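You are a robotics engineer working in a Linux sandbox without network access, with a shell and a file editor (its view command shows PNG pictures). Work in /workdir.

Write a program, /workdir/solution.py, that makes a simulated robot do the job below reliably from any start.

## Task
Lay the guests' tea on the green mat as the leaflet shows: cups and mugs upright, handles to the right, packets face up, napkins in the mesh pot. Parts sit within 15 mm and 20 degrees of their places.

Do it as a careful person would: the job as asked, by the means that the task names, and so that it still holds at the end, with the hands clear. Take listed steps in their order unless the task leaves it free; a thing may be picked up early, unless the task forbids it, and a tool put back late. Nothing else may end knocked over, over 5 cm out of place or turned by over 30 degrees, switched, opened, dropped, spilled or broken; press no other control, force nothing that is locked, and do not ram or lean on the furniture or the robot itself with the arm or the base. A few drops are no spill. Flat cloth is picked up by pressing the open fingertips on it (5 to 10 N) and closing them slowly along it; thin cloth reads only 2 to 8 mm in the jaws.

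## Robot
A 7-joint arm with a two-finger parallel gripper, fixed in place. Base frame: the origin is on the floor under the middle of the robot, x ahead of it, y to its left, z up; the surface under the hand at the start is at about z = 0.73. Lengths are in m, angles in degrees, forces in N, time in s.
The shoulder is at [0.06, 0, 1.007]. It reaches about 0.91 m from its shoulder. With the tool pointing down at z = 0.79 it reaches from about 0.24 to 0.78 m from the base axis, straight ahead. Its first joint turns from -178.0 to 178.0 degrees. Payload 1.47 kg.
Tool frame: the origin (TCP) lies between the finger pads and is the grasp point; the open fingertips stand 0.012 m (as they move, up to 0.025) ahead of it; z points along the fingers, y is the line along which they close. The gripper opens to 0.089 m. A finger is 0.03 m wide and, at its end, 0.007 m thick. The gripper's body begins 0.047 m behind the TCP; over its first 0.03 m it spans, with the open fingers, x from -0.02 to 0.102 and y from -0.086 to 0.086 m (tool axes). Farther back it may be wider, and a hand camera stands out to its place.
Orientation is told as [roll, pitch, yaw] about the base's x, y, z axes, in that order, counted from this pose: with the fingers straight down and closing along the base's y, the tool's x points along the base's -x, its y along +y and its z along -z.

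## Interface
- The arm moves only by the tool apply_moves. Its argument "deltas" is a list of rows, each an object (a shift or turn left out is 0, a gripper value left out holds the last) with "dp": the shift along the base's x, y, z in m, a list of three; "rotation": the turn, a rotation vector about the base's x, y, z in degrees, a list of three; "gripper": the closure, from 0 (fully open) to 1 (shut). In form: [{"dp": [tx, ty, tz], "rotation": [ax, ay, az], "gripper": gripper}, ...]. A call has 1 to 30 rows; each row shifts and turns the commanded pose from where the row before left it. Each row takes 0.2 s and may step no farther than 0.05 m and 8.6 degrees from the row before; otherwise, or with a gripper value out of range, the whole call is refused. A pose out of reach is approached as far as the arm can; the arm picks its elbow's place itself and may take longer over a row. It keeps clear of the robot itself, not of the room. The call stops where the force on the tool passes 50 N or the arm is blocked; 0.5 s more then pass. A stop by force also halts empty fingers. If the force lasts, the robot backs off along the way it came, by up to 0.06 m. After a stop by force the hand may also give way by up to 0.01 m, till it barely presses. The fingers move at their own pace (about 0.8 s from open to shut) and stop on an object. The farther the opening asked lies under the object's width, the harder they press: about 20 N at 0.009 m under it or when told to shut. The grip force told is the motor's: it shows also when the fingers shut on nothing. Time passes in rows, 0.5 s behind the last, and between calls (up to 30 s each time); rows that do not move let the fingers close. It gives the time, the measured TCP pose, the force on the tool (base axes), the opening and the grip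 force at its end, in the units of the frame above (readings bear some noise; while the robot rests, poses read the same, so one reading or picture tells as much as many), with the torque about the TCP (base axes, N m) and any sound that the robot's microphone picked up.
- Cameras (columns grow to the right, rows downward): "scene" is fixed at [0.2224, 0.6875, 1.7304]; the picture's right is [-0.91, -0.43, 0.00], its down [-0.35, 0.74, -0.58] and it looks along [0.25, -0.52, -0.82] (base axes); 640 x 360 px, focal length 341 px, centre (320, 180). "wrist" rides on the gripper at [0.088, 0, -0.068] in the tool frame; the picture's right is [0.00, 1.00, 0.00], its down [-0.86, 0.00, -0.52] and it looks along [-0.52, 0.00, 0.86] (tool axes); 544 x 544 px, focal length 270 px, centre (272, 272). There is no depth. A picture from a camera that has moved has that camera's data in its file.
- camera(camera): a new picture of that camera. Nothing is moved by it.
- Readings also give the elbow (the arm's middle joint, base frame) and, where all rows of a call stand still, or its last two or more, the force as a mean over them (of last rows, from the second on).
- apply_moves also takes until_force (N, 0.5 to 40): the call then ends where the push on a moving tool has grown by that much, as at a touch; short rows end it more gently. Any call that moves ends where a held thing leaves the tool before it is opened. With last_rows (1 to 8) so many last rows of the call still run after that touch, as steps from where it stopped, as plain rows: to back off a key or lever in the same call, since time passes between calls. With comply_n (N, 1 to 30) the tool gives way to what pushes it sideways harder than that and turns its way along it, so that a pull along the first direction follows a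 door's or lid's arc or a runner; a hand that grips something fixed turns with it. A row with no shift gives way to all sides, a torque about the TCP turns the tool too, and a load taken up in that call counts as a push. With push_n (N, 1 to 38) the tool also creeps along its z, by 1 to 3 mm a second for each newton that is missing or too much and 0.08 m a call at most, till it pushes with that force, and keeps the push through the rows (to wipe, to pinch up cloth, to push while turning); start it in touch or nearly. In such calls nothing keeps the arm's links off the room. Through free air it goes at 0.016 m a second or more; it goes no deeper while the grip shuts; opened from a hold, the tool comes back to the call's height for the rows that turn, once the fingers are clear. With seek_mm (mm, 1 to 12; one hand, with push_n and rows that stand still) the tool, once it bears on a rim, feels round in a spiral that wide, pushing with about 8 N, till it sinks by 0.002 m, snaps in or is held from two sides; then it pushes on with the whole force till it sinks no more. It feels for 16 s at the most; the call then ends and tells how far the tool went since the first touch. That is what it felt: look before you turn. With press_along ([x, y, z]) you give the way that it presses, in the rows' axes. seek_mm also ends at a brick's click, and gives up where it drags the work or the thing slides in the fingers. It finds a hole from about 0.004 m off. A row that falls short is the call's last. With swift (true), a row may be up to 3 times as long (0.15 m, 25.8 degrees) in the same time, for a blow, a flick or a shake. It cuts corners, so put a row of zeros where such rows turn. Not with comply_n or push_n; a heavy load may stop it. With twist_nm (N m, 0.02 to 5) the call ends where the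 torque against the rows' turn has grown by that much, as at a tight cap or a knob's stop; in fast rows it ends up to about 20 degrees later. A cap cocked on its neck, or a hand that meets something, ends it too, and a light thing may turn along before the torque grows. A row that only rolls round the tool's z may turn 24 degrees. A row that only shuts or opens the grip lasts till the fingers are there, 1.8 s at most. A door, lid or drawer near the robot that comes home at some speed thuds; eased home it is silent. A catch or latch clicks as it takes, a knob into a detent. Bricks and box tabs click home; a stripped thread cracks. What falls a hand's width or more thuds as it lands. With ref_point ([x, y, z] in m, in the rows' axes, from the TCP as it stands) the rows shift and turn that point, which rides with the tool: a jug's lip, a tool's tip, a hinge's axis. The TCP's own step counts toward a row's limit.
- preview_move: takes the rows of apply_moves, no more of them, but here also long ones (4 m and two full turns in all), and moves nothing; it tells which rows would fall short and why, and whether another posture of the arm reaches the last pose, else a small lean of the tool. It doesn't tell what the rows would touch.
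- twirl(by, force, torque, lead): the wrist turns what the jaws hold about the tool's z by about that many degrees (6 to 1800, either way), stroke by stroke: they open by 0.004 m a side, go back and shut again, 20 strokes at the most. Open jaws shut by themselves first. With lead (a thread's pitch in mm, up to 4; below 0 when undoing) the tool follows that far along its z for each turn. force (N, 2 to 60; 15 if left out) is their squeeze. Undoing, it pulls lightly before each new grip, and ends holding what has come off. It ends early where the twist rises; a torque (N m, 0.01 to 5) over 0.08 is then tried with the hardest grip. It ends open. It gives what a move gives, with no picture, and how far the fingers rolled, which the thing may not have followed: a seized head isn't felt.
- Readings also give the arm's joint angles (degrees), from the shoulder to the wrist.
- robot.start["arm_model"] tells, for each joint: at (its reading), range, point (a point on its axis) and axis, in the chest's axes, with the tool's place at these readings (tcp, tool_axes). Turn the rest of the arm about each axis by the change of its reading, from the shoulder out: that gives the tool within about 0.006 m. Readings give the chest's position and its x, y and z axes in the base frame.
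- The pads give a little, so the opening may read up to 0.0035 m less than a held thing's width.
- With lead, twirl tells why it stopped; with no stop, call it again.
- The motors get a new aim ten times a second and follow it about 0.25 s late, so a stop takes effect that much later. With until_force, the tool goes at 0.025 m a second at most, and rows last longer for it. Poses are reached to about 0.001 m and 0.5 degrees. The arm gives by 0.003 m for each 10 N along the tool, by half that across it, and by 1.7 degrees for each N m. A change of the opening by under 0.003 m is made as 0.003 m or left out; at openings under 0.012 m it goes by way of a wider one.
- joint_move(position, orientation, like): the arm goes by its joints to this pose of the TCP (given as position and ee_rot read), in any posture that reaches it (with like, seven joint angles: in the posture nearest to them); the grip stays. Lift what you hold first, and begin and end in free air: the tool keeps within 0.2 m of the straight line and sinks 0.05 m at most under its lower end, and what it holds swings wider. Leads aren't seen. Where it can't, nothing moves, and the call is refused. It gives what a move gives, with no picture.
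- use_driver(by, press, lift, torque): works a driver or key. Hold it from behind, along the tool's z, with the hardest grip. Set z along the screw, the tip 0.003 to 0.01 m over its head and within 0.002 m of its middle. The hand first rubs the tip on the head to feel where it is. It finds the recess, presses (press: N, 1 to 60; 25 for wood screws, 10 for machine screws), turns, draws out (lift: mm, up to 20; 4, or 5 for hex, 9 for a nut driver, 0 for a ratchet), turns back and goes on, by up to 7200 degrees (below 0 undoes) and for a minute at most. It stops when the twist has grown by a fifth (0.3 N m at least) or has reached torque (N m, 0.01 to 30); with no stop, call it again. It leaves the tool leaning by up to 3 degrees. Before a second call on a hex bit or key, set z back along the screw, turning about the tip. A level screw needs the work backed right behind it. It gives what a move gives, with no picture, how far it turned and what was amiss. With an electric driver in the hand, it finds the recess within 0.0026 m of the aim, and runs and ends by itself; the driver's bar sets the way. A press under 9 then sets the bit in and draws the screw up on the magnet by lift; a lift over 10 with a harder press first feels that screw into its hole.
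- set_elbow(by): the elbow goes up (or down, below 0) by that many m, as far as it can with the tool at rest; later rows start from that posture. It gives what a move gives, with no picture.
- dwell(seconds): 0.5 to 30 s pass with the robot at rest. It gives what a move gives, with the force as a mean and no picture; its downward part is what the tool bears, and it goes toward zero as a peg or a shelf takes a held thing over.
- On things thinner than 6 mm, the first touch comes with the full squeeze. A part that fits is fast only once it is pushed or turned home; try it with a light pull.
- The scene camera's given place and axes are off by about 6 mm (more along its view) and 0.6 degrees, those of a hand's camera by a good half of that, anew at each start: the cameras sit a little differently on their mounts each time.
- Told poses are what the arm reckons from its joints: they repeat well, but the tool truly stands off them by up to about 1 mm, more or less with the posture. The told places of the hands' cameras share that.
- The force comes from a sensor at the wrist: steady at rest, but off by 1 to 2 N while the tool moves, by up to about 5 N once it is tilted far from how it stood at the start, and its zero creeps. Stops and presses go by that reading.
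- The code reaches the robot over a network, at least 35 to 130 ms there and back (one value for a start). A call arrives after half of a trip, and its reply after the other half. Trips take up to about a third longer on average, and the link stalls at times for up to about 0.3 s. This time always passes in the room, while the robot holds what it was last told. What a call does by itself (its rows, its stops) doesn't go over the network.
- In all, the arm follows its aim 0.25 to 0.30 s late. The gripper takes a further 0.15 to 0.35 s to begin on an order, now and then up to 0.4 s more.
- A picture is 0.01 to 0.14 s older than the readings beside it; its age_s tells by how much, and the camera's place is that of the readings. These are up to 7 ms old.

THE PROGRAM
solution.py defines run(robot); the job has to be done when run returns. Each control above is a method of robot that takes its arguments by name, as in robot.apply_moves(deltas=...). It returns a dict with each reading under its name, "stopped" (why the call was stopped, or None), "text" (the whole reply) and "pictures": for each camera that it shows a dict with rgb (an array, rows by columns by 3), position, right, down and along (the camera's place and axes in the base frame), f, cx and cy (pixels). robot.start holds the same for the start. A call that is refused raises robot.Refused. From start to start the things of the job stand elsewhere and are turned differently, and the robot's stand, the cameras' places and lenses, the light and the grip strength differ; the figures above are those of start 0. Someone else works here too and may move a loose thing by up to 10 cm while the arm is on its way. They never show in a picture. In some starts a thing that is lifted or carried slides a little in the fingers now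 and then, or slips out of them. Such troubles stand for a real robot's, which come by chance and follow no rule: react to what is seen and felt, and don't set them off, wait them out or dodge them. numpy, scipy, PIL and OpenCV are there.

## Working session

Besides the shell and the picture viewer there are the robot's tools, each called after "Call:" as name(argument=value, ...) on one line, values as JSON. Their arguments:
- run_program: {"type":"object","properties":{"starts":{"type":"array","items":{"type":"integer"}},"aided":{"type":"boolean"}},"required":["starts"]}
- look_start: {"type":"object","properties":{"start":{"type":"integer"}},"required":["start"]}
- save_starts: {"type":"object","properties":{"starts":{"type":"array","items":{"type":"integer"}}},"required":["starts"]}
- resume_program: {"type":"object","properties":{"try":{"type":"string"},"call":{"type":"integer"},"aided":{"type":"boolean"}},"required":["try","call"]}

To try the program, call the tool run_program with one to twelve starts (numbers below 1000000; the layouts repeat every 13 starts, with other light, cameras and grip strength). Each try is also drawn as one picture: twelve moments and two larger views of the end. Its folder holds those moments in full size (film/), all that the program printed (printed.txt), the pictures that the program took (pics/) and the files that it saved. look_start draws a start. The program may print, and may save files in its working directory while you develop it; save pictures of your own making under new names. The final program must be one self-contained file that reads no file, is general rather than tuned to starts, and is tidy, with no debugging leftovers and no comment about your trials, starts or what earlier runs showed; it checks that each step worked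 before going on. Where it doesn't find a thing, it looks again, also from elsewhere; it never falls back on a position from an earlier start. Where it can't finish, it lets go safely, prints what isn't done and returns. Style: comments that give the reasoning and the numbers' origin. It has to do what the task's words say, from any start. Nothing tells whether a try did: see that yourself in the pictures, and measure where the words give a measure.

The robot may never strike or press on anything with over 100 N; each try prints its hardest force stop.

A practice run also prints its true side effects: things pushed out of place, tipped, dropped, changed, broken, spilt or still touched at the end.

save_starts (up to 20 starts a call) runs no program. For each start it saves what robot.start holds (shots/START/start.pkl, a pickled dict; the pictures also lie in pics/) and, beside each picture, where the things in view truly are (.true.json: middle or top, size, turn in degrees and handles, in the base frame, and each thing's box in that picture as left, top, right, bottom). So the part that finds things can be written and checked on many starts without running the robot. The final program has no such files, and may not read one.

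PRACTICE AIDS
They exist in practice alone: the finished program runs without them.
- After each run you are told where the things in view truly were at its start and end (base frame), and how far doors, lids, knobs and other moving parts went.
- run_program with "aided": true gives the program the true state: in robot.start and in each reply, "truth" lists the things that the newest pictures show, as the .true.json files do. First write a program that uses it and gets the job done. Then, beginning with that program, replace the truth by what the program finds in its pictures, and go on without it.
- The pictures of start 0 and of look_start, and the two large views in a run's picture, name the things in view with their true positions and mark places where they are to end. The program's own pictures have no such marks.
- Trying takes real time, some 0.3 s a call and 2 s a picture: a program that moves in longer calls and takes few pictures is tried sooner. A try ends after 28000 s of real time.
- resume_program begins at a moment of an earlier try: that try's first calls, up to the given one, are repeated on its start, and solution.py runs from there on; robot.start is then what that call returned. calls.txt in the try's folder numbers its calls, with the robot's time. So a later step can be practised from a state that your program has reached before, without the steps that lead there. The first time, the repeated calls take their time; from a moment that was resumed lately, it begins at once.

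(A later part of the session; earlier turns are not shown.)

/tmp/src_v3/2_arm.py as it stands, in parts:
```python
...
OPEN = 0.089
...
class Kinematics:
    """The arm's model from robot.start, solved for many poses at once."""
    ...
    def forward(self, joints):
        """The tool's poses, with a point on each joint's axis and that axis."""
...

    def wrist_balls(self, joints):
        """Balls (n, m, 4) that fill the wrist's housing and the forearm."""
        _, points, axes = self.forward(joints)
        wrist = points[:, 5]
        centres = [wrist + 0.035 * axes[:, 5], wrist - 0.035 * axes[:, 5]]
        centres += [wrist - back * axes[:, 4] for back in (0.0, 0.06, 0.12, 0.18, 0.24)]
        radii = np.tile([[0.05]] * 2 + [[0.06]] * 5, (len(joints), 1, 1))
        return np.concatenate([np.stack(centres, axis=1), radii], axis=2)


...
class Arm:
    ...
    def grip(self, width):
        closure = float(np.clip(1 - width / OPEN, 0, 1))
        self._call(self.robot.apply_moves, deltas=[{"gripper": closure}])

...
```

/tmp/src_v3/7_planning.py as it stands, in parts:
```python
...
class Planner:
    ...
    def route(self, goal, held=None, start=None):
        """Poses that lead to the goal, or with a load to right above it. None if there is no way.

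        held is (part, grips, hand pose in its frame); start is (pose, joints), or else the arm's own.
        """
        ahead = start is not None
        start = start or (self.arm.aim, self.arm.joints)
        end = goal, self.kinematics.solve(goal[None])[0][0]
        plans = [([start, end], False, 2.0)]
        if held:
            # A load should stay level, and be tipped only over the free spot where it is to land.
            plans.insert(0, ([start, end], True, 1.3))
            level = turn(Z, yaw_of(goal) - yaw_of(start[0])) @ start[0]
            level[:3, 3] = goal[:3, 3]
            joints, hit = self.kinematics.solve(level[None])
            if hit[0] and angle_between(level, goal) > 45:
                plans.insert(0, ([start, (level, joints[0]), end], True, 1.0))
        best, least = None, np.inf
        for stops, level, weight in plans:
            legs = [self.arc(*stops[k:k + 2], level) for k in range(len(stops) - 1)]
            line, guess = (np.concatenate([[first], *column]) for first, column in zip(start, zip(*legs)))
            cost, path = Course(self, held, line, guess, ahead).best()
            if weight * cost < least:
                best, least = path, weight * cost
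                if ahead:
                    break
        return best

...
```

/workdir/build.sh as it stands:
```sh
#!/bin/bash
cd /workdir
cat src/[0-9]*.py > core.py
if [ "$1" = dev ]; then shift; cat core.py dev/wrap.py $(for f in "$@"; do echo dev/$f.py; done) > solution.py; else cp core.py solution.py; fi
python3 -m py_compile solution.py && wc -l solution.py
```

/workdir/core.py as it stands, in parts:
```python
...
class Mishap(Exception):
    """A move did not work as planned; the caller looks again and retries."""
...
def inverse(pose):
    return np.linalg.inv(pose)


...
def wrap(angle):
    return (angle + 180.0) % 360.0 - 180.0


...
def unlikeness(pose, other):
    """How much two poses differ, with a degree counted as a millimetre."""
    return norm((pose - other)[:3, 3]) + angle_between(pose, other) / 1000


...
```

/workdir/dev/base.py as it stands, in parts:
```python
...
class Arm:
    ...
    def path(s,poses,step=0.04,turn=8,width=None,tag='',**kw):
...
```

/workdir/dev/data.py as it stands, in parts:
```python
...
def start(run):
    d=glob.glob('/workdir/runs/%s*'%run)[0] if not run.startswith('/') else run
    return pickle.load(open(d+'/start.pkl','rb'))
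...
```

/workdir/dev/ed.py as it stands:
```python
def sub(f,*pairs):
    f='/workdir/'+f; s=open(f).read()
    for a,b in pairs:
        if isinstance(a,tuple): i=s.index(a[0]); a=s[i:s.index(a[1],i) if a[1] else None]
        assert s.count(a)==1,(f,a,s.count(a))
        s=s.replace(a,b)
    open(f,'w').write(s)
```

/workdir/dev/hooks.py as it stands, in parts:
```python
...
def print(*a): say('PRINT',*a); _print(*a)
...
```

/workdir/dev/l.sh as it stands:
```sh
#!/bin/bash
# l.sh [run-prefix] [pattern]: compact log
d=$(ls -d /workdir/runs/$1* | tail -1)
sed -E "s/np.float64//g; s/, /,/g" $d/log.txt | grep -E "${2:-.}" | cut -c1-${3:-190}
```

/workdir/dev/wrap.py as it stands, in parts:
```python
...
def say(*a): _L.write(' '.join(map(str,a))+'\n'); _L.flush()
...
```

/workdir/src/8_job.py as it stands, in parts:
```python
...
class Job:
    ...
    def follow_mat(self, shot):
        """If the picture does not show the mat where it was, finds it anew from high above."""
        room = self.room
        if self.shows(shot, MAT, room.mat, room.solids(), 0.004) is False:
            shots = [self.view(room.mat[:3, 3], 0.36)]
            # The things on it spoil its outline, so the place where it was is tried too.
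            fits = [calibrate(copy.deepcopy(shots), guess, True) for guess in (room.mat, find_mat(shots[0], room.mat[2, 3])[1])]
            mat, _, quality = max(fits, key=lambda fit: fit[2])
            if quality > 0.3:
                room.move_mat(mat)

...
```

```bash
cd /workdir; dev/l.sh 020_start49 . 170 | grep -B22 -A16 'no free way'; dev/l.sh 020_start49 . 170 | grep -B8 -A3 'POSTURE' | tail -12
```

```text
  #259 apply n10 t483 p[0.3936,0.1957,0.8611] F[-0.7,0.0,0.3] w0.0748/0 q[-5,8,24,128,23,66,40]  
  #260 set_e n0 t484 p[0.3935,0.1956,0.8611] F[-0.6,0.0,0.2] w0.0748/0 q[-5,8,24,128,23,66,40]  
  #261 pic 31 fetch mug
  #262 apply n4 u t487 p[0.3936,0.1961,0.7927] F[-0.5,0.1,0.3] w0.0748/0 q[-7,17,26,130,20,55,39]  
  #263 apply n7 u t489 p[0.3941,0.1956,0.7806] F[-0.5,0.1,0.5] w0.0748/0 q[-7,19,26,130,20,53,39]  
  #264 apply n1 g t490 p[0.3941,0.1954,0.7807] F[-1.1,-0.5,0.7] w0.0580/28 q[-7,19,26,130,20,53,39]  
DELIVER (-0.034 0.145 0.029 -30)
  #265 apply n12 t494 p[0.3522,0.2036,0.8317] F[-0.2,0.1,-1.0] w0.0580/28 q[-5,2,29,140,22,55,40]  
  #266 set_e n0 t495 p[0.3526,0.2037,0.8319] F[-0.3,0.1,-1.0] w0.0580/28 q[-5,2,29,140,22,55,40]  
  #267 apply n12 t498 p[0.3526,0.2039,0.8373] F[0.4,0.0,-1.4] w0.0580/28 q[-7,-18,51,156,-8,30,80]  
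  #268 set_e n0 t499 p[0.3526,0.2042,0.8373] F[0.5,0.0,-1.3] w0.0580/27 q[2,-15,41,156,-15,30,86]  
  #269 apply n12 t502 p[0.3524,0.204,0.8174] F[1.1,-0.5,-1.7] w0.0580/28 q[-42,-24,108,152,-58,45,147]  
  #270 set_e n0 t503 p[0.3523,0.2041,0.8173] F[0.8,-0.1,-1.3] w0.0580/28 q[-56,-15,121,151,-66,53,152]  
  #271 apply n2 u t505 p[0.3521,0.2042,0.7812] F[1.1,-0.3,-1.3] w0.0580/28 q[-61,-26,127,150,-63,45,156]  
  #272 apply n13 u t507 p[0.3523,0.2039,0.7707] F[0.5,-0.4,0.2] w0.0580/29 q[-62,-29,128,149,-63,42,157] stopped in row 8: the force on the tool changed by as much as was
  #273 apply n1 g t508 p[0.3523,0.2039,0.7707] F[1.0,-0.5,0.1] w0.0644/0 q[-62,-29,128,149,-63,42,157]  
  #274 apply n7 t510 p[0.3605,0.1996,0.7733] F[0.1,-0.1,0.0] w0.0644/0 q[-86,-4,122,155,-22,20,87]  
  #275 set_e n0 t511 p[0.3606,0.1996,0.7731] F[0.2,0.0,0.1] w0.0644/0 q[-86,-4,122,155,-22,20,87]  
  #276 apply n6 t513 p[0.3675,0.1965,0.775] F[-0.5,-0.1,0.3] w0.0644/0 q[-119,-20,139,133,42,62,19]  
  #277 set_e n0 t514 p[0.3681,0.1963,0.7752] F[-0.5,0.2,0.3] w0.0644/0 q[-131,-18,152,133,37,59,22]  
  #278 apply n1 g t515 p[0.3684,0.1966,0.7756] F[0.1,1.5,1.3] w0.0568/28 q[-131,-17,152,133,37,59,22]  
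DELIVER (-0.040 0.149 0.036 -147)
PRINT mishap fetch mug | there is no free way
DELIVER (-0.065 0.163 0.000 -30)
  #279 apply n23 u t519 p[0.368,0.1962,0.7756] F[-0.8,0.0,1.0] w0.0568/28 q[-131,-18,151,133,37,59,22] stopped in row 2: the force on the tool changed by as much as was a
  #280 apply n1 g t521 p[0.368,0.1962,0.7756] F[-0.8,0.2,0.0] w0.0640/0 q[-131,-18,151,133,37,59,22]  
  #281 apply n3 u t524 p[0.3679,0.1955,0.8354] F[-0.6,0.1,0.2] w0.0640/0 q[-127,-8,146,132,30,65,30]  
  #282 apply n1 g t525 p[0.3679,0.1956,0.8354] F[-0.6,0.2,0.2] w0.0888/0 q[-127,-8,146,132,30,65,30]  
  #283 apply n11 t528 p[0.3678,0.1958,1.0444] F[-0.6,0.3,0.2] w0.0888/0 q[-127,9,147,114,18,93,49]  
  #284 set_e n0 t529 p[0.3677,0.1959,1.0441] F[-0.6,0.1,0.1] w0.0888/0 q[-127,9,147,114,18,93,49]  
  #285 apply n9 t531 p[0.3605,0.0362,1.0443] F[-0.8,0.2,0.2] w0.0888/0 q[-138,17,139,118,6,100,35]  
  #286 set_e n0 t533 p[0.3605,0.0359,1.0442] F[-0.5,0.2,0.2] w0.0888/0 q[-167,13,164,117,11,102,28]  
POSTURE [-167.   13.  164.  117.   11.  102.   28.]
  #287 joint n0 t537 p[0.3609,0.0356,1.0442] F[0.2,-0.3,-0.1] w0.0888/0 q[8,-49,0,148,-2,65,9]  
  #288 apply n7 t539 p[0.3465,0.1221,0.9885] F[0.3,0.0,-0.4] w0.0888/0 q[12,-46,13,154,4,57,22]  
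  #289 apply n7 t541 p[0.2965,0.2005,0.9342] F[0.3,-0.1,-0.2] w0.0888/0 q[20,-44,27,160,10,49,36]  
  #290 set_e n0 t542 p[0.2967,0.2003,0.9341] F[0.2,0.1,-0.1] w0.0888/0 q[41,-40,6,160,-10,49,52]  
  #291 pic 32 look mug
  finds [(0.93,2,'(-0.044 0.149 0.000 -30)')]
  #279 apply n23 u t519 p[0.368,0.1962,0.7756] F[-0.8,0.0,1.0] w0.0568/28 q[-131,-18,151,133,37,59,22] stopped in row 2: the force on the tool changed by as much as was a
  #280 apply n1 g t521 p[0.368,0.1962,0.7756] F[-0.8,0.2,0.0] w0.0640/0 q[-131,-18,151,133,37,59,22]  
  #281 apply n3 u t524 p[0.3679,0.1955,0.8354] F[-0.6,0.1,0.2] w0.0640/0 q[-127,-8,146,132,30,65,30]  
  #282 apply n1 g t525 p[0.3679,0.1956,0.8354] F[-0.6,0.2,0.2] w0.0888/0 q[-127,-8,146,132,30,65,30]  
  #283 apply n11 t528 p[0.3678,0.1958,1.0444] F[-0.6,0.3,0.2] w0.0888/0 q[-127,9,147,114,18,93,49]  
  #284 set_e n0 t529 p[0.3677,0.1959,1.0441] F[-0.6,0.1,0.1] w0.0888/0 q[-127,9,147,114,18,93,49]  
  #285 apply n9 t531 p[0.3605,0.0362,1.0443] F[-0.8,0.2,0.2] w0.0888/0 q[-138,17,139,118,6,100,35]  
  #286 set_e n0 t533 p[0.3605,0.0359,1.0442] F[-0.5,0.2,0.2] w0.0888/0 q[-167,13,164,117,11,102,28]  
POSTURE [-167.   13.  164.  117.   11.  102.   28.]
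  #287 joint n0 t537 p[0.3609,0.0356,1.0442] F[0.2,-0.3,-0.1] w0.0888/0 q[8,-49,0,148,-2,65,9]  
  #288 apply n7 t539 p[0.3465,0.1221,0.9885] F[0.3,0.0,-0.4] w0.0888/0 q[12,-46,13,154,4,57,22]  
  #289 apply n7 t541 p[0.2965,0.2005,0.9342] F[0.3,-0.1,-0.2] w0.0888/0 q[20,-44,27,160,10,49,36]  
```

```bash
cd /workdir; python3 - <<'E'
import sys; sys.path.insert(0,'dev')
from data import *
K=Kinematics(start('020_start49')); print(K.low-6,K.high+6)
q=np.array([[-131,-17,152,133,37,59,22.],[49,17,-28,133,37,59,22.]]); print(K.forward(q)[0].round(4))
from ed import sub
sub('src/8_job.py',("            if quality > 0.3:\n","            if quality > 0.3 and unlikeness(mat, room.mat) > 0.003:\n"))
sub('src/2_arm.py',("""    def wrist_balls(self, joints):""","""    @staticmethod
    def unwound(joints):
        \"\"\"The same posture, without the half turn that the first and third joint may have made against each other.\"\"\"
        if abs(joints[2]) < 90:
            return joints
        return np.r_[wrap(joints[0] + 180), -joints[1], wrap(joints[2] + 180), joints[3:]]

    def wrist_balls(self, joints):"""))
sub('src/7_planning.py',("start = start or (self.arm.aim, self.arm.joints)","start = start or (self.arm.aim, self.kinematics.unwound(self.arm.joints))"))
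E
cat > dev/drop.py <<'E'
_rng=np.random.default_rng(int(_time.time()*1000)%100000+__import__('os').getpid())
_drive=Job.drive
def _d(s,path):
    if s.held and len(path)>3 and _rng.random()<DROP:
        k=int(_rng.integers(2,len(path))); _drive(s,path[:k]); g=s.held[1]
        say('DROP',s.held[0].name,k,len(path),_uv(s,s.arm.pose@inverse(s.held[2])))
        s.arm.grip(min(OPEN,g.width+.012)); s.arm.grip(max(0,g.width-.015))
        raise Mishap('forced drop')
    _drive(s,path)
Job.drive=_d
DROP=.2
E
./build.sh dev hooks drop
```

```text
[-175. -116. -175.   -3. -175.  -95. -175.] [175. 118. 175. 181. 175. 178. 175.]
[[[ 0.7604 -0.4804 -0.4371  0.3649]
  [-0.4067 -0.8769  0.2561  0.2021]
  [-0.5064 -0.0169 -0.8622  0.7781]
  [ 0.      0.      0.      1.    ]]

 [[ 0.7604 -0.4804 -0.4371  0.365 ]
  [-0.4067 -0.8769  0.2562  0.2022]
  [-0.5063 -0.017  -0.8622  0.7781]
  [ 0.      0.      0.      1.    ]]]
2064 solution.py
```

Call:
run_program(starts=[52,53,54,55,56,57,58,59,61,63], aided=true)

```text
start 52: the program ran to its end; ended at 1783 s after 889 calls; force stops 1, the hardest at 50 N; side effects: none; picture: runs/021_start52/film.png
truly, at the start (base frame, m): banded saucer middle [0.387, -0.179, 0.74], turned -131.0 degrees; banded cup middle [0.37, 0.491, 0.762], turned -168.0 degrees; banded mug middle [0.476, 0.503, 0.77], turned -168.0 degrees; brass spoon middle [0.465, 0.272, 0.737], turned 135.0 degrees; banded saucer middle [0.386, -0.351, 0.74], turned -64.0 degrees; banded cup middle [0.38, 0.399, 0.762], turned -177.0 degrees; banded mug middle [0.487, 0.411, 0.77], turned -177.0 degrees; brass spoon middle [0.66, 0.597, 0.733], turned 6.0 degrees; orange snack packet middle [0.544, -0.282, 0.741], turned -96.0 degrees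; purple snack packet middle [0.594, -0.363, 0.741], turned 91.0 degrees; blue snack packet middle [0.558, -0.186, 0.741], turned -82.0 degrees; small mesh pot middle [0.747, 0.397, 0.774], turned 27.0 degrees; napkin bundle middle [0.753, -0.231, 0.739], turned 0.0 degrees; green tea mat middle [0.477, 0.085, 0.732], turned -90.0 degrees; cup tray middle [0.433, 0.452, 0.738], turned -84.0 degrees; tea setting leaflet middle [0.77, 0.083, 0.863], turned -95.0 degrees
truly, at the end (base frame, m): banded saucer middle [0.401, 0.227, 0.744], turned -161.0 degrees; banded cup middle [0.401, 0.215, 0.766], turned -88.0 degrees; banded mug middle [0.562, 0.238, 0.77], turned -88.0 degrees; brass spoon middle [0.407, -0.094, 0.737], turned 0.0 degrees; banded saucer middle [0.405, -0.023, 0.744], turned -33.0 degrees; banded cup middle [0.405, -0.034, 0.766], turned -95.0 degrees; banded mug middle [0.564, -0.079, 0.77], turned -92.0 degrees; brass spoon middle [0.398, 0.152, 0.737], turned 1.0 degrees; orange snack packet middle [0.559, 0.16, 0.745], turned -89.0 degrees; purple snack packet middle [0.56, 0.085, 0.745], turned -90.0 degrees; blue snack packet middle [0.559, 0.011, 0.745], turned -89.0 degrees; small mesh pot middle [0.434, 0.084, 0.778], turned 27.0 degrees; napkin bundle middle [0.434, 0.083, 0.796], turned 90.0 degrees; green tea mat middle [0.477, 0.085, 0.732], turned -90.0 degrees; tea setting leaflet middle [0.77, 0.083, 0.863], turned -95.0 degrees; cup tray middle [0.433, 0.452, 0.738], turned -84.0 degrees
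truly, parts that move: yellow mailer right inner wall turns from 90 (shut) to 0 (open) degrees: 0 at the start, 0 to 0 on the way, 0 at the end
mishap fetch orange packet | forced drop
mishap fetch orange packet | the jaws did not close on it
mishap fetch orange packet | the arm stopped (stopped in row 3: the held thing left the t
mishap fetch blue packet | forced drop
mishap fetch mug | forced drop
mishap fetch mug | forced drop
mishap fetch mug | forced drop
mishap fetch mug | forced drop
mishap fetch cup | forced drop
mishap fetch pot | it is no longer where it was

start 53: the program ran to its end; ended at 2212 s after 1139 calls; force stops 1, the hardest at 50 N; side effects: none; picture: runs/021_start53/film.png
truly, at the start (base frame, m): banded saucer middle [0.327, -0.25, 0.74], turned 180.0 degrees; banded cup middle [0.308, 0.443, 0.762], turned -172.0 degrees; banded mug middle [0.415, 0.446, 0.77], turned -172.0 degrees; brass spoon middle [0.784, 0.28, 0.733], turned 166.0 degrees; banded saucer middle [0.32, -0.4, 0.74], turned 152.0 degrees; banded cup middle [0.311, 0.351, 0.762], turned 179.0 degrees; banded mug middle [0.418, 0.354, 0.77], turned 179.0 degrees; brass spoon middle [0.39, 0.183, 0.737], turned 85.0 degrees; orange snack packet middle [0.492, -0.308, 0.741], turned -88.0 degrees; purple snack packet middle [0.491, -0.41, 0.741], turned -90.0 degrees; blue snack packet middle [0.504, -0.223, 0.741], turned -89.0 degrees; small mesh pot middle [0.579, 0.309, 0.774], turned 166.0 degrees; napkin bundle middle [0.628, -0.34, 0.739], turned -13.0 degrees; green tea mat middle [0.427, 0.035, 0.732], turned -90.0 degrees; cup tray middle [0.368, 0.399, 0.738], turned -88.0 degrees; spoon rest middle [0.561, 0.429, 0.735], turned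 -90.0 degrees
truly, at the end (base frame, m): banded saucer middle [0.351, 0.176, 0.744], turned 90.0 degrees; banded cup middle [0.352, 0.165, 0.766], turned -89.0 degrees; banded mug middle [0.512, 0.189, 0.77], turned -92.0 degrees; brass spoon middle [0.35, 0.104, 0.737], turned 1.0 degrees; banded saucer middle [0.354, -0.07, 0.744], turned 165.0 degrees; banded cup middle [0.354, -0.08, 0.766], turned -92.0 degrees; banded mug middle [0.512, -0.129, 0.77], turned -88.0 degrees; brass spoon middle [0.35, -0.142, 0.737], turned 0.0 degrees; orange snack packet middle [0.51, 0.111, 0.745], turned -90.0 degrees; purple snack packet middle [0.51, 0.035, 0.745], turned -90.0 degrees; blue snack packet middle [0.506, -0.039, 0.745], turned -90.0 degrees; small mesh pot middle [0.382, 0.035, 0.778], turned 166.0 degrees; napkin bundle middle [0.381, 0.036, 0.796], turned 90.0 degrees; green tea mat middle [0.427, 0.035, 0.732], turned -90.0 degrees; tea setting leaflet middle [0.738, 0.014, 0.863], turned -98.0 degrees; cup tray middle [0.368, 0.399, 0.738], turned -88.0 degrees
truly, parts that move: yellow mailer right inner wall turns from 90 (shut) to 0 (open) degrees: 0 at the start, 0 to 0 on the way, 0 at the end; yellow mailer right outer wall turns from 90 (shut) to 0 (open) degrees: -0 at the start, -0 to -0 on the way, -0 at the end; yellow mailer right wall top turns from 90 (shut) to 0 (open) degrees: 0 at the start, 0 to 0 on the way, 0 at the end; yellow mailer right front ear turns from 90 (shut) to 0 (open) degrees: -0 at the start, -0 to -0 on the way, -0 at the end
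mishap fetch orange packet | forced drop
mishap fetch orange packet | the jaws did not close on it
mishap fetch purple packet | forced drop
mishap fetch purple packet | the jaws did not close on it
mishap fetch blue packet | forced drop
mishap fetch mug | the arm stopped (stopped in row 5: the held thing left the t
mishap fetch saucer | the arm stopped (it fell short)
mishap fetch saucer | the arm stopped (it fell short)
mishap fetch saucer | the arm stopped (it fell short)
mishap fetch cup | forced drop
mishap fetch cup | forced drop
mishap fetch cup | forced drop
mishap fetch spoon | forced drop

start 54: the program ran to its end; ended at 2673 s after 1423 calls; force stops 0; side effects: none; picture: runs/021_start54/film.png
truly, at the start (base frame, m): banded saucer middle [0.324, -0.21, 0.74], turned 168.0 degrees; banded cup middle [0.316, 0.457, 0.762], turned -174.0 degrees; banded mug middle [0.423, 0.457, 0.77], turned -174.0 degrees; brass spoon middle [0.528, 0.197, 0.737], turned 160.0 degrees; banded saucer middle [0.326, -0.366, 0.74], turned 60.0 degrees; banded cup middle [0.316, 0.365, 0.762], turned 177.0 degrees; banded mug middle [0.423, 0.365, 0.77], turned 177.0 degrees; brass spoon middle [0.729, 0.415, 0.736], turned -177.0 degrees; orange snack packet middle [0.477, -0.267, 0.741], turned -90.0 degrees; purple snack packet middle [0.502, -0.355, 0.741], turned -100.0 degrees; blue snack packet middle [0.504, -0.175, 0.741], turned -87.0 degrees; small mesh pot middle [0.559, 0.371, 0.774], turned 173.0 degrees; napkin bundle middle [0.694, -0.246, 0.739], turned 32.0 degrees; green tea mat middle [0.427, 0.085, 0.732], turned -90.0 degrees; tea setting leaflet middle [0.716, 0.125, 0.863], turned -91.0 degrees; cup tray middle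 [0.374, 0.411, 0.738], turned -90.0 degrees
truly, at the end (base frame, m): banded saucer middle [0.352, 0.227, 0.744], turned 141.0 degrees; banded cup middle [0.309, 0.281, 0.77], turned 68.0 degrees; banded mug middle [0.511, 0.239, 0.77], turned -88.0 degrees; brass spoon middle [0.35, -0.093, 0.737], turned 0.0 degrees; banded saucer middle [0.352, -0.02, 0.744], turned 104.0 degrees; banded cup middle [0.351, -0.029, 0.766], turned -98.0 degrees; banded mug middle [0.513, -0.081, 0.77], turned -88.0 degrees; brass spoon middle [0.349, 0.153, 0.737], turned -1.0 degrees; orange snack packet middle [0.51, 0.16, 0.745], turned -90.0 degrees; purple snack packet middle [0.509, 0.085, 0.745], turned -90.0 degrees; blue snack packet middle [0.509, 0.01, 0.745], turned -90.0 degrees; small mesh pot middle [0.382, 0.084, 0.778], turned 142.0 degrees; napkin bundle middle [0.381, 0.084, 0.796], turned 90.0 degrees; green tea mat middle [0.427, 0.085, 0.732], turned -90.0 degrees; tea setting leaflet middle [0.716, 0.125, 0.863], turned -91.0 degrees; cup tray middle [0.374, 0.412, 0.738], turned -90.0 degrees
truly, parts that move: yellow mailer right inner wall turns from 90 (shut) to 0 (open) degrees: 0 at the start, 0 to 0 on the way, 0 at the end; yellow mailer right wall top turns from 90 (shut) to 0 (open) degrees: 0 at the start, 0 to 0 on the way, 0 at the end; yellow mailer right lid wing turns from 90 (shut) to 0 (open) degrees: 0 at the start, 0 to 0 on the way, 0 at the end
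mishap fetch spoon | forced drop
mishap fetch mug | forced drop
mishap fetch mug | forced drop
mishap fetch mug | it met something on the way down
mishap fetch cup | forced drop
mishap fetch cup | forced drop
mishap look cup | it is not to be seen
mishap final | it is nowhere to be seen
mishap final | it is nowhere to be seen
mishap final | it is nowhere to be seen
mishap final | it is nowhere to be seen
mishap fetch pot | forced drop
mishap final | it is nowhere to be seen
mishap final | it is nowhere to be seen
mishap final | it is nowhere to be seen
mishap final | it is nowhere to be seen
mishap final | it is nowhere to be seen
mishap final | it is nowhere to be seen
mishap final | it is nowhere to be seen
mishap final | it is nowhere to be seen
Not done: the cup: it is nowhere to be seen

start 55: the program ran to its end; ended at 1731 s after 891 calls; force stops 0; side effects: none; picture: runs/021_start55/film.png
truly, at the start (base frame, m): banded saucer middle [0.345, -0.268, 0.74], turned -121.0 degrees; banded cup middle [0.32, 0.4, 0.762], turned -169.0 degrees; banded mug middle [0.427, 0.408, 0.77], turned -169.0 degrees; brass spoon middle [0.666, 0.346, 0.733], turned -115.0 degrees; banded saucer middle [0.314, -0.433, 0.74], turned 41.0 degrees; banded cup middle [0.327, 0.308, 0.762], turned -178.0 degrees; banded mug middle [0.434, 0.317, 0.77], turned -178.0 degrees; brass spoon middle [0.499, 0.116, 0.737], turned -126.0 degrees; orange snack packet middle [0.506, -0.366, 0.741], turned -88.0 degrees; purple snack packet middle [0.483, -0.451, 0.741], turned -84.0 degrees; blue snack packet middle [0.499, -0.289, 0.741], turned -89.0 degrees; small mesh pot middle [0.573, 0.278, 0.774], turned -176.0 degrees; napkin bundle middle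 [0.662, -0.337, 0.739], turned -26.0 degrees; green tea mat middle [0.427, -0.015, 0.732], turned -90.0 degrees; tea setting leaflet middle [0.702, 0.003, 0.863], turned -90.0 degrees
truly, at the end (base frame, m): banded saucer middle [0.35, 0.126, 0.744], turned -150.0 degrees; banded cup middle [0.349, 0.116, 0.766], turned -92.0 degrees; banded mug middle [0.511, 0.138, 0.77], turned -92.0 degrees; brass spoon middle [0.35, 0.052, 0.737], turned 0.0 degrees; banded saucer middle [0.351, -0.121, 0.744], turned 93.0 degrees; banded cup middle [0.35, -0.131, 0.766], turned -92.0 degrees; banded mug middle [0.511, -0.179, 0.77], turned -90.0 degrees; brass spoon middle [0.352, -0.194, 0.737], turned 0.0 degrees; orange snack packet middle [0.509, 0.061, 0.745], turned -90.0 degrees; purple snack packet middle [0.51, -0.015, 0.745], turned -90.0 degrees; blue snack packet middle [0.511, -0.09, 0.745], turned -90.0 degrees; small mesh pot middle [0.382, -0.016, 0.778], turned -176.0 degrees; napkin bundle middle [0.381, -0.016, 0.796], turned -90.0 degrees; green tea mat middle [0.427, -0.015, 0.732], turned -90.0 degrees; tea setting leaflet middle [0.702, 0.003, 0.863], turned -90.0 degrees
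truly, parts that move: yellow mailer right inner wall turns from 90 (shut) to 0 (open) degrees: 0 at the start, 0 to 0 on the way, 0 at the end; yellow mailer right front ear turns from 90 (shut) to 0 (open) degrees: -0 at the start, -0 to -0 on the way, -0 at the end
mishap fetch mug | forced drop
mishap fetch mug | forced drop
mishap fetch mug | forced drop
mishap fetch mug | forced drop
mishap fetch mug | forced drop
mishap fetch mug | forced drop
mishap fetch saucer | forced drop
mishap fetch saucer | forced drop
mishap fetch mug | forced drop
mishap fetch mug | forced drop
mishap fetch mug | forced drop

start 56: the program ran to its end; ended at 1810 s after 942 calls; force stops 0; side effects: none; picture: runs/021_start56/film.png
truly, at the start (base frame, m): banded saucer middle [0.34, -0.147, 0.74], turned 180.0 degrees; banded cup middle [0.317, 0.515, 0.762], turned -172.0 degrees; banded mug middle [0.424, 0.518, 0.77], turned -172.0 degrees; brass spoon middle [0.475, 0.236, 0.737], turned -160.0 degrees; banded saucer middle [0.346, -0.291, 0.74], turned -128.0 degrees; banded cup middle [0.319, 0.423, 0.762], turned 179.0 degrees; banded mug middle [0.427, 0.426, 0.77], turned 179.0 degrees; brass spoon middle [0.397, 0.307, 0.737], turned 178.0 degrees; orange snack packet middle [0.507, -0.209, 0.741], turned -92.0 degrees; purple snack packet middle [0.522, -0.315, 0.741], turned -90.0 degrees; blue snack packet middle [0.504, -0.123, 0.741], turned -89.0 degrees; small mesh pot middle [0.766, 0.423, 0.774], turned 92.0 degrees; napkin bundle middle [0.723, -0.177, 0.739], turned 27.0 degrees; green tea mat middle [0.427, 0.135, 0.732], turned -90.0 degrees; tea setting leaflet middle [0.719, 0.125, 0.863], turned -93.0 degrees
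truly, at the end (base frame, m): banded saucer middle [0.35, 0.277, 0.744], turned 150.0 degrees; banded cup middle [0.35, 0.265, 0.766], turned -88.0 degrees; banded mug middle [0.51, 0.289, 0.77], turned -89.0 degrees; brass spoon middle [0.352, -0.043, 0.737], turned 1.0 degrees; banded saucer middle [0.352, 0.029, 0.744], turned -128.0 degrees; banded cup middle [0.352, 0.019, 0.766], turned -87.0 degrees; banded mug middle [0.512, -0.03, 0.77], turned -88.0 degrees; brass spoon middle [0.351, 0.203, 0.737], turned 1.0 degrees; orange snack packet middle [0.509, 0.21, 0.745], turned -90.0 degrees; purple snack packet middle [0.509, 0.135, 0.745], turned -90.0 degrees; blue snack packet middle [0.511, 0.06, 0.745], turned -90.0 degrees; small mesh pot middle [0.382, 0.135, 0.778], turned 32.0 degrees; napkin bundle middle [0.382, 0.134, 0.796], turned -90.0 degrees; green tea mat middle [0.427, 0.135, 0.732], turned -90.0 degrees; tea setting leaflet middle [0.719, 0.125, 0.863], turned -93.0 degrees; cup tray middle [0.375, 0.476, 0.738], turned -87.0 degrees
mishap fetch spoon | forced drop
mishap fetch orange packet | the fingers met something
mishap fetch purple packet | forced drop
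mishap fetch purple packet | the arm stopped (stopped in row 3: the held thing left the t
mishap fetch purple packet | the jaws did not close on it
mishap fetch blue packet | forced drop
mishap fetch mug | forced drop
mishap fetch mug | the fingers met something
mishap fetch mug | the fingers met something
mishap fetch mug | forced drop
mishap fetch cup | forced drop
mishap fetch spoon | forced drop

start 57: the program ran to its end; ended at 3321 s after 1761 calls; force stops 0; side effects: none; picture: runs/021_start57/film.png
truly, at the start (base frame, m): banded saucer middle [0.328, -0.231, 0.74], turned -111.0 degrees; banded cup middle [0.326, 0.446, 0.762], turned 178.0 degrees; banded mug middle [0.432, 0.43, 0.77], turned 178.0 degrees; brass spoon middle [0.76, 0.398, 0.733], turned -108.0 degrees; banded saucer middle [0.31, -0.386, 0.74], turned -180.0 degrees; banded cup middle [0.313, 0.354, 0.762], turned 169.0 degrees; banded mug middle [0.419, 0.339, 0.77], turned 169.0 degrees; brass spoon middle [0.554, 0.223, 0.737], turned -150.0 degrees; orange snack packet middle [0.485, -0.306, 0.741], turned -86.0 degrees; purple snack packet middle [0.49, -0.407, 0.741], turned -96.0 degrees; blue snack packet middle [0.504, -0.223, 0.741], turned -89.0 degrees; small mesh pot middle [0.573, 0.319, 0.774], turned -178.0 degrees; napkin bundle middle [0.679, -0.321, 0.739], turned -24.0 degrees; green tea mat middle [0.427, 0.035, 0.732], turned -90.0 degrees; tea setting leaflet middle [0.737, 0.013, 0.863], turned -96.0 degrees; cup tray middle [0.377, 0.392, 0.738], turned -98.0 degrees
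truly, at the end (base frame, m): banded saucer middle [0.346, 0.176, 0.744], turned -1.0 degrees; banded cup middle [0.411, 0.114, 0.758], turned -108.0 degrees; banded mug middle [0.511, 0.189, 0.77], turned -90.0 degrees; brass spoon middle [0.351, 0.103, 0.737], turned -1.0 degrees; banded saucer middle [0.352, -0.071, 0.744], turned -134.0 degrees; banded cup middle [0.35, 0.162, 0.766], turned -91.0 degrees; banded mug middle [0.512, -0.131, 0.77], turned -92.0 degrees; brass spoon middle [0.351, -0.143, 0.737], turned 0.0 degrees; orange snack packet middle [0.509, 0.111, 0.745], turned -90.0 degrees; purple snack packet middle [0.508, 0.036, 0.745], turned -90.0 degrees; blue snack packet middle [0.511, -0.04, 0.745], turned -90.0 degrees; small mesh pot middle [0.382, 0.035, 0.778], turned -123.0 degrees; napkin bundle middle [0.484, -0.401, 0.788], turned -89.0 degrees; green tea mat middle [0.427, 0.035, 0.732], turned -90.0 degrees; tea setting leaflet middle [0.737, 0.013, 0.863], turned -96.0 degrees; cup tray middle [0.377, 0.392, 0.738], turned -98.0 degrees
truly, parts that move: yellow mailer right inner wall turns from 90 (shut) to 0 (open) degrees: 0 at the start, 0 to 0 on the way, 0 at the end; yellow mailer right wall top turns from 90 (shut) to 0 (open) degrees: 0 at the start, 0 to 0 on the way, 0 at the end; yellow mailer right lid wing turns from 90 (shut) to 0 (open) degrees: 0 at the start, 0 to 0 on the way, 0 at the end
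own
mishap fetch saucer | it met something on the way down
mishap fetch pot | forced drop
mishap fetch mug | forced drop
mishap fetch cup | forced drop
mishap look cup | it is not to be seen
mishap final | it is not to be seen
mishap look spoon | no grip on it can be reached
mishap look cup | no grip on it can be reached
mishap look cup | no grip on it can be reached
mishap look cup | no grip on it can be reached
mishap look spoon | no grip on it can be reached
mishap look spoon | no grip on it can be reached
mishap look spoon | no grip on it can be reached
mishap look spoon | no grip on it can be reached
mishap fetch napkins | the jaws did not close on it
mishap fetch napkins | it is no longer where it was
mishap fetch napkins | the jaws did not close on it
mishap fetch napkins | it is no longer where it was
mishap look napkins | it is not to be seen
mishap final | it is nowhere to be seen
mishap final | it is nowhere to be seen
mishap look napkins | it is not to be seen
mishap look napkins | it is not to be seen
mishap look napkins | the arm stopped (it fell short)
mishap look napkins | the arm stopped (it fell short)
mishap look napkins | the arm stopped (it fell short)
mishap look napkins | the arm stopped (it fell short)
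mishap fetch napkins | it is no longer where it was
mishap look cup | no grip on it can be reached
mishap look cup | no grip on it can be reached
mishap look cup | no grip on it can be reached
mishap look cup | no grip on it can be reached
mishap look spoon | no grip on it can be reached
mishap look spoon | no grip on it can be reached
mishap look spoon | no grip on it can be reached
mishap look spoon | no grip on it can be reached
mishap fetch napkins | the jaws did not close on it
mishap look napkins | it is not to be seen
mishap look napkins | it is not to be seen
mishap fetch napkins | it is no longer where it was
mishap fetch napkins | the jaws did not close on it
mishap look napkins | it is not to be seen
mishap final | it is nowhere to be seen
mishap final | it is nowhere to be seen
mishap look napkins | it is not to be seen
mishap fetch napkins | it is no longer where it was
mishap fetch napkins | the jaws did not close on it
mishap fetch napkins | it is no longer where it was
mishap fetch napkins | it is no longer where it was
mishap fetch napkins | the jaws did not close on it
Not done: the cup: no grip on it can be reached
Not done: the spoon: no grip on it can be reached
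Not done: the napkins: the jaws did not close on it

start 58: the program ran to its end; ended at 1614 s after 849 calls; force stops 0; side effects: none; picture: runs/021_start58/film.png
truly, at the start (base frame, m): banded saucer middle [0.438, -0.217, 0.74], turned -180.0 degrees; banded cup middle [0.404, 0.462, 0.762], turned -174.0 degrees; banded mug middle [0.511, 0.462, 0.77], turned -174.0 degrees; brass spoon middle [0.448, 0.567, 0.733], turned -173.0 degrees; banded saucer middle [0.445, -0.36, 0.74], turned 101.0 degrees; banded cup middle [0.404, 0.369, 0.762], turned 177.0 degrees; banded mug middle [0.512, 0.37, 0.77], turned 177.0 degrees; brass spoon middle [0.862, 0.335, 0.733], turned -124.0 degrees; orange snack packet middle [0.61, -0.261, 0.741], turned -80.0 degrees; purple snack packet middle [0.589, -0.362, 0.741], turned -85.0 degrees; blue snack packet middle [0.599, -0.173, 0.741], turned -89.0 degrees; small mesh pot middle [0.69, 0.375, 0.774], turned -171.0 degrees; napkin bundle middle [0.767, -0.249, 0.739], turned 11.0 degrees; cup tray middle [0.462, 0.416, 0.738], turned -90.0 degrees; green tea mat middle [0.527, 0.085, 0.732], turned -90.0 degrees; spoon rest middle [0.661, 0.479, 0.735], turned -90.0 degrees
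truly, at the end (base frame, m): banded saucer middle [0.452, 0.225, 0.744], turned -145.0 degrees; banded cup middle [0.451, 0.213, 0.766], turned -88.0 degrees; banded mug middle [0.61, 0.239, 0.77], turned -93.0 degrees; brass spoon middle [0.451, 0.152, 0.737], turned 0.0 degrees; banded saucer middle [0.452, -0.019, 0.744], turned 131.0 degrees; banded cup middle [0.451, -0.031, 0.766], turned -91.0 degrees; banded mug middle [0.612, -0.08, 0.77], turned -92.0 degrees; brass spoon middle [0.448, -0.094, 0.737], turned 1.0 degrees; orange snack packet middle [0.609, 0.16, 0.745], turned -89.0 degrees; purple snack packet middle [0.611, 0.084, 0.745], turned -89.0 degrees; blue snack packet middle [0.61, 0.01, 0.745], turned -90.0 degrees; small mesh pot middle [0.483, 0.086, 0.778], turned 179.0 degrees; napkin bundle middle [0.481, 0.086, 0.796], turned 90.0 degrees; green tea mat middle [0.527, 0.085, 0.732], turned -90.0 degrees; tea setting leaflet middle [0.807, 0.044, 0.863], turned -89.0 degrees; cup tray middle [0.462, 0.416, 0.738], turned -89.0 degrees
truly, parts that move: yellow mailer right inner wall turns from 90 (shut) to 0 (open) degrees: 0 at the start, 0 to 0 on the way, 0 at the end; yellow mailer right wall top turns from 90 (shut) to 0 (open) degrees: 0 at the start, 0 to 0 on the way, 0 at the end; yellow mailer right front ear turns from 90 (shut) to 0 (open) degrees: -0 at the start, -0 to -0 on the way, -0 at the end
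mishap fetch orange packet | forced drop
mishap fetch purple packet | the arm stopped (stopped in row 8: the held thing left the t
mishap fetch saucer | forced drop
mishap fetch saucer | it is no longer where it was
mishap fetch saucer | it is no longer where it was
mishap fetch cup | the jaws did not close on it
mishap fetch spoon | the jaws did not close on it

start 59: the program ran to its end; ended at 1661 s after 885 calls; force stops 0; side effects: none; picture: runs/021_start59/film.png
truly, at the start (base frame, m): banded saucer middle [0.348, -0.269, 0.74], turned 65.0 degrees; banded cup middle [0.328, 0.454, 0.762], turned -174.0 degrees; banded mug middle [0.435, 0.454, 0.77], turned -174.0 degrees; brass spoon middle [0.551, 0.362, 0.744], turned -83.0 degrees; banded saucer middle [0.384, -0.421, 0.74], turned 73.0 degrees; banded cup middle [0.328, 0.362, 0.762], turned 177.0 degrees; banded mug middle [0.435, 0.362, 0.77], turned 177.0 degrees; brass spoon middle [0.597, 0.518, 0.733], turned -39.0 degrees; orange snack packet middle [0.492, -0.308, 0.741], turned -88.0 degrees; purple snack packet middle [0.611, -0.413, 0.741], turned -90.0 degrees; blue snack packet middle [0.51, -0.223, 0.741], turned -88.0 degrees; small mesh pot middle [0.716, 0.319, 0.774], turned -17.0 degrees; napkin bundle middle [0.723, -0.279, 0.739], turned -28.0 degrees; green tea mat middle [0.427, 0.035, 0.732], turned -90.0 degrees; tea setting leaflet middle [0.727, 0.026, 0.863], turned -92.0 degrees
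truly, at the end (base frame, m): banded saucer middle [0.351, 0.177, 0.744], turned 110.0 degrees; banded cup middle [0.351, 0.166, 0.766], turned -91.0 degrees; banded mug middle [0.512, 0.189, 0.77], turned -88.0 degrees; brass spoon middle [0.354, -0.143, 0.737], turned 0.0 degrees; banded saucer middle [0.352, -0.071, 0.744], turned 84.0 degrees; banded cup middle [0.352, -0.08, 0.766], turned -92.0 degrees; banded mug middle [0.513, -0.13, 0.77], turned -89.0 degrees; brass spoon middle [0.35, 0.103, 0.737], turned 0.0 degrees; orange snack packet middle [0.51, 0.11, 0.745], turned -90.0 degrees; purple snack packet middle [0.511, 0.036, 0.745], turned -90.0 degrees; blue snack packet middle [0.511, -0.04, 0.745], turned -90.0 degrees; small mesh pot middle [0.382, 0.035, 0.778], turned -47.0 degrees; napkin bundle middle [0.381, 0.034, 0.796], turned -90.0 degrees; green tea mat middle [0.427, 0.035, 0.732], turned -90.0 degrees; tea setting leaflet middle [0.727, 0.026, 0.863], turned -92.0 degrees
truly, parts that move: yellow mailer right inner wall turns from 90 (shut) to 0 (open) degrees: 0 at the start, 0 to 0 on the way, 0 at the end; yellow mailer right front ear turns from 90 (shut) to 0 (open) degrees: -0 at the start, -0 to -0 on the way, -0 at the end
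mishap fetch mug | forced drop
mishap fetch mug | forced drop
mishap fetch saucer | the fingers met something
mishap fetch cup | the arm stopped (it fell short)
mishap fetch cup | forced drop
mishap fetch cup | forced drop
mishap look cup | the arm stopped (it fell short)
mishap look cup | the arm stopped (it fell short)
mishap fetch cup | forced drop
mishap fetch cup | forced drop
mishap fetch spoon | forced drop

start 61: the program ran to its end; ended at 1438 s after 747 calls; force stops 0; side effects: none; picture: runs/021_start61/film.png
truly, at the start (base frame, m): banded saucer middle [0.488, 0.082, 0.74], turned 143.0 degrees; banded cup middle [-0.034, 0.57, 0.762], turned -135.0 degrees; banded mug middle [0.049, 0.637, 0.77], turned -135.0 degrees; brass spoon middle [0.316, 0.773, 0.733], turned -65.0 degrees; banded saucer middle [0.595, -0.027, 0.74], turned -139.0 degrees; banded cup middle [0.023, 0.498, 0.762], turned -144.0 degrees; banded mug middle [0.107, 0.565, 0.77], turned -144.0 degrees; brass spoon middle [0.218, 0.441, 0.737], turned 38.0 degrees; orange snack packet middle [0.654, 0.142, 0.741], turned -41.0 degrees; purple snack packet middle [0.726, 0.077, 0.741], turned -44.0 degrees; blue snack packet middle [0.58, 0.181, 0.741], turned -43.0 degrees; small mesh pot middle [0.255, 0.614, 0.774], turned -139.0 degrees; napkin bundle middle [0.754, 0.225, 0.739], turned 43.0 degrees; green tea mat middle [0.348, 0.327, 0.732], turned -45.0 degrees
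truly, at the end (base frame, m): banded saucer middle [0.197, 0.372, 0.744], turned -158.0 degrees; banded cup middle [0.203, 0.365, 0.766], turned -46.0 degrees; banded mug middle [0.302, 0.493, 0.77], turned -45.0 degrees; brass spoon middle [0.245, 0.32, 0.737], turned 46.0 degrees; banded saucer middle [0.368, 0.199, 0.744], turned -124.0 degrees; banded cup middle [0.376, 0.193, 0.766], turned -42.0 degrees; banded mug middle [0.524, 0.268, 0.77], turned -46.0 degrees; brass spoon middle [0.419, 0.147, 0.737], turned 45.0 degrees; orange snack packet middle [0.353, 0.439, 0.745], turned -46.0 degrees; purple snack packet middle [0.407, 0.385, 0.745], turned -45.0 degrees; blue snack packet middle [0.459, 0.331, 0.745], turned -45.0 degrees; small mesh pot middle [0.316, 0.295, 0.778], turned -138.0 degrees; napkin bundle middle [0.314, 0.293, 0.796], turned 134.0 degrees; green tea mat middle [0.348, 0.327, 0.732], turned -45.0 degrees; tea setting leaflet middle [0.552, 0.527, 0.863], turned -42.0 degrees
truly, parts that move: yellow mailer right inner wall turns from 90 (shut) to 0 (open) degrees: 0 at the start, 0 to 0 on the way, 0 at the end
mishap fetch purple packet | the jaws did not close on it
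mishap fetch purple packet | forced drop
mishap fetch mug | forced drop
mishap fetch mug | forced drop
mishap fetch mug | forced drop
mishap fetch spoon | forced drop
mishap fetch mug | forced drop
mishap fetch cup | forced drop

start 63: the program ran to its end; ended at 1747 s after 924 calls; force stops 0; side effects: none; picture: runs/021_start63/film.png
truly, at the start (base frame, m): banded saucer middle [0.309, -0.305, 0.741], turned 39.0 degrees; banded cup middle [0.321, 0.318, 0.762], turned -177.0 degrees; banded mug middle [0.428, 0.312, 0.77], turned -177.0 degrees; brass spoon middle [0.561, 0.414, 0.743], turned 73.0 degrees; banded saucer middle [0.34, -0.463, 0.74], turned 171.0 degrees; banded cup middle [0.316, 0.226, 0.762], turned 174.0 degrees; banded mug middle [0.423, 0.22, 0.77], turned 174.0 degrees; brass spoon middle [0.743, 0.285, 0.733], turned -125.0 degrees; orange snack packet middle [0.48, -0.406, 0.741], turned -93.0 degrees; purple snack packet middle [0.497, -0.503, 0.741], turned -98.0 degrees; blue snack packet middle [0.504, -0.323, 0.741], turned -89.0 degrees; small mesh pot middle [0.559, 0.225, 0.774], turned 179.0 degrees; napkin bundle middle [0.623, -0.404, 0.739], turned 15.0 degrees; green tea mat middle [0.427, -0.065, 0.732], turned -90.0 degrees
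truly, at the end (base frame, m): banded saucer middle [0.35, 0.071, 0.744], turned -4.0 degrees; banded cup middle [0.351, 0.063, 0.766], turned -88.0 degrees; banded mug middle [0.511, 0.087, 0.77], turned -88.0 degrees; brass spoon middle [0.35, 0.003, 0.737], turned 0.0 degrees; banded saucer middle [0.352, -0.171, 0.744], turned -168.0 degrees; banded cup middle [0.351, -0.183, 0.766], turned -92.0 degrees; banded mug middle [0.511, -0.232, 0.77], turned -89.0 degrees; brass spoon middle [0.35, -0.244, 0.737], turned 0.0 degrees; orange snack packet middle [0.51, 0.011, 0.745], turned -90.0 degrees; purple snack packet middle [0.509, -0.066, 0.745], turned -90.0 degrees; blue snack packet middle [0.51, -0.14, 0.745], turned -90.0 degrees; small mesh pot middle [0.38, -0.066, 0.778], turned 179.0 degrees; napkin bundle middle [0.378, -0.067, 0.796], turned 90.0 degrees; green tea mat middle [0.427, -0.065, 0.732], turned -90.0 degrees; tea setting leaflet middle [0.731, -0.063, 0.863], turned -95.0 degrees; cup tray middle [0.376, 0.269, 0.738], turned -93.0 degrees
truly, parts that move: yellow mailer right inner wall turns from 90 (shut) to 0 (open) degrees: 0 at the start, 0 to 0 on the way, 0 at the end
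mishap fetch mug | forced drop
mishap fetch saucer | forced drop
mishap fetch cup | forced drop
mishap fetch cup | forced drop
mishap fetch cup | forced drop
mishap fetch spoon | forced drop
mishap fetch spoon | the jaws did not close on it
mishap fetch spoon | the jaws did not close on it
mishap fetch spoon | forced drop
```

```bash
cd /workdir; ./build.sh; python3 dev/chk.py 021; grep -c DROP runs/021*/log.txt
```

```text
1972 solution.py
021_start52 worst 5.6 mm 5 deg [] fetch 32 mishap 10 draw 4 mat 0 post 0 face 0 cpu 148 notdone 0
021_start53 worst 3.2 mm 2 deg [] fetch 38 mishap 13 draw 4 mat 0 post 0 face 0 cpu 167 notdone 0
021_start54 worst 65.0 mm 158 deg ['cup 65mm 158deg tilt 147'] fetch 24 mishap 20 draw 0 mat 0 post 0 face 0 cpu 225 notdone 1
021_start55 worst 2.8 mm 2 deg [] fetch 32 mishap 11 draw 2 mat 0 post 0 face 0 cpu 133 notdone 0
021_start56 worst 2.4 mm 3 deg [] fetch 34 mishap 12 draw 3 mat 0 post 0 face 0 cpu 153 notdone 0
021_start57 worst 447.8 mm 18 deg ['cup 204mm 18deg tilt 88', 'napkins 448mm 1deg tilt 0'] fetch 45 mishap 59 draw 23 mat 0 post 0 face 0 cpu 315 notdone 3
021_start58 worst 3.6 mm 3 deg [] fetch 30 mishap 7 draw 5 mat 0 post 0 face 1 cpu 146 notdone 0
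021_start59 worst 2.5 mm 2 deg [] fetch 29 mishap 11 draw 1 mat 0 post 0 face 0 cpu 128 notdone 0
021_start61 worst 3.1 mm 3 deg [] fetch 26 mishap 8 draw 1 mat 0 post 0 face 0 cpu 121 notdone 0
021_start63 worst 5.4 mm 2 deg [] fetch 31 mishap 9 draw 0 mat 0 post 0 face 3 cpu 135 notdone 0
runs/021_start52/log.txt:7
runs/021_start53/log.txt:7
runs/021_start54/log.txt:6
runs/021_start55/log.txt:11
runs/021_start56/log.txt:8
runs/021_start57/log.txt:9
runs/021_start58/log.txt:2
runs/021_start59/log.txt:7
runs/021_start61/log.txt:7
runs/021_start63/log.txt:7
```

```bash
cd /workdir; for s in 52 53; do echo == $s; dev/l.sh 021_start$s . 260 | grep -B12 -A5 -E 'passed|50 N|blocked' | cut -c1-200 | head -40; done; grep -h -o 'stopped in row [0-9]*: .\{30\}' runs/021*/log.txt | sed 's/row [0-9]*//' | sort | uniq -c
```

```text
== 52
  finds [(0.87,0,'(0.100 -0.224 -0.004 -3)')]
NOT THERE blue packet
NOT THERE napkins
  #81 apply n10 t174 p[0.5669,-0.0753,0.9015] F[-0.2,0.3,-0.2] w0.0883/0 q[1,10,-4,118,-19,50,88]  
  #82 pic 15 look orange packet
  finds [(0.87,0,'(0.096 -0.223 -0.004 -1)')]
LOOK orange packet 0 (0.096 -0.223 -0.004 -1) ERR [ 0.3 -0.1] dyaw 1 tilt 2 foot 0.732
  #83 apply n1 g t180 p[0.5667,-0.075,0.9013] F[-0.3,0.3,-0.3] w0.0000/22 q[1,10,-4,118,-19,50,88]  
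  #84 apply n7 t182 p[0.577,-0.1423,0.8585] F[-0.4,0.6,-0.4] w0.0000/22 q[-3,15,-8,120,-26,38,82]  
  #85 pic 16 look orange packet
  #86 apply n4 u t186 p[0.577,-0.1417,0.7934] F[-0.4,0.4,-0.4] w0.0000/22 q[-2,23,-10,121,-29,29,87]  
  #87 apply n12 u t188 p[0.5772,-0.1416,0.7832] F[-0.4,0.3,0.1] w0.0000/21 q[-2,25,-10,121,-30,28,88] stopped in row 8: the force on the tool changed by as much as was asked; the commanded pose now li
  #88 apply n30 t190 p[0.5766,-0.1427,0.7819] F[-0.3,0.5,0.1] w0.0000/21 q[-2,25,-10,121,-30,28,88] stopped in row 4: the force on the tool passed its limit at 50 N (the readings are from after the st
  #89 apply n2 t191 p[0.5767,-0.1427,0.8017] F[-0.2,0.2,-0.4] w0.0000/21 q[-2,22,-10,122,-29,30,86]  
  #90 apply n3 t192 p[0.5766,-0.1426,0.8516] F[-0.2,0.1,-0.4] w0.0000/21 q[-2,16,-9,120,-26,37,82]  
DRAW orange packet True
  #91 apply n1 g t194 p[0.5766,-0.1426,0.852] F[-0.3,0.2,-0.5] w0.0888/0 q[-2,16,-9,120,-26,37,82]  
  #92 apply n7 t196 p[0.5561,-0.0768,0.9018] F[-0.2,0.2,-0.3] w0.0888/0 q[2,7,-5,122,-20,47,83]  
== 53
  #79 pic 13 look orange packet
  finds [(0.9,0,'(0.097 -0.192 0.000 1)')]
  #80 apply n11 t168 p[0.5135,-0.0922,0.9062] F[0.1,-0.2,0.1] w0.0888/0 q[8,0,-14,129,-21,49,88]  
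  #81 pic 14 look orange packet
  finds [(0.9,0,'(0.096 -0.192 0.000 0)')]
LOOK orange packet 0 (0.096 -0.192 0.000 0) ERR [-0.4 -0.9] dyaw 1 tilt 0 foot 0.734
  #82 apply n1 g t175 p[0.5134,-0.0922,0.9062] F[0.1,-0.2,0.1] w0.0000/22 q[8,0,-14,129,-21,49,88]  
  #83 apply n9 t177 p[0.5259,-0.1617,0.8635] F[0.1,-0.3,0.0] w0.0000/23 q[4,13,-16,120,-22,50,72]  
  #84 set_e n0 t178 p[0.5258,-0.1614,0.8635] F[0.3,-0.3,0.2] w0.0000/22 q[4,13,-16,120,-22,50,72]  
  #85 pic 15 look orange packet
  #86 apply n4 u t182 p[0.5258,-0.1614,0.7987] F[0.1,-0.2,0.1] w0.0000/22 q[3,21,-16,122,-22,40,74]  
  #87 apply n12 u t184 p[0.5261,-0.1613,0.7831] F[0.0,0.0,0.5] w0.0000/23 q[3,23,-16,122,-22,38,75] stopped in row 11: the force on the tool changed by as much as was asked; the commanded pose now lie
  #88 apply n30 t187 p[0.5081,-0.1544,0.7836] F[-0.4,-0.8,2.2] w0.0000/0 q[4,20,-17,126,-24,38,77] stopped in row 9: the force on the tool passed its limit at 50 N (the readings are from after the sto
  #89 apply n2 t188 p[0.5087,-0.1545,0.8037] F[0.0,-0.1,-0.1] w0.0000/0 q[4,18,-17,126,-24,40,76]  
  #90 apply n3 t189 p[0.5087,-0.1536,0.854] F[-0.1,-0.3,-0.1] w0.0000/0 q[5,11,-17,125,-23,48,74]  
  #91 set_e n0 t190 p[0.5088,-0.1539,0.8538] F[0.1,-0.3,0.2] w0.0000/0 q[5,11,-17,125,-23,48,74]  
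DRAW orange packet True
  #92 apply n1 g t192 p[0.5087,-0.1538,0.8538] F[0.1,-0.3,0.2] w0.0888/0 q[5,11,-17,125,-23,48,74]  
    321 stopped in : the force on the tool changed 
      2 stopped in : the force on the tool passed i
      5 stopped in : the held thing left the tool; 
```

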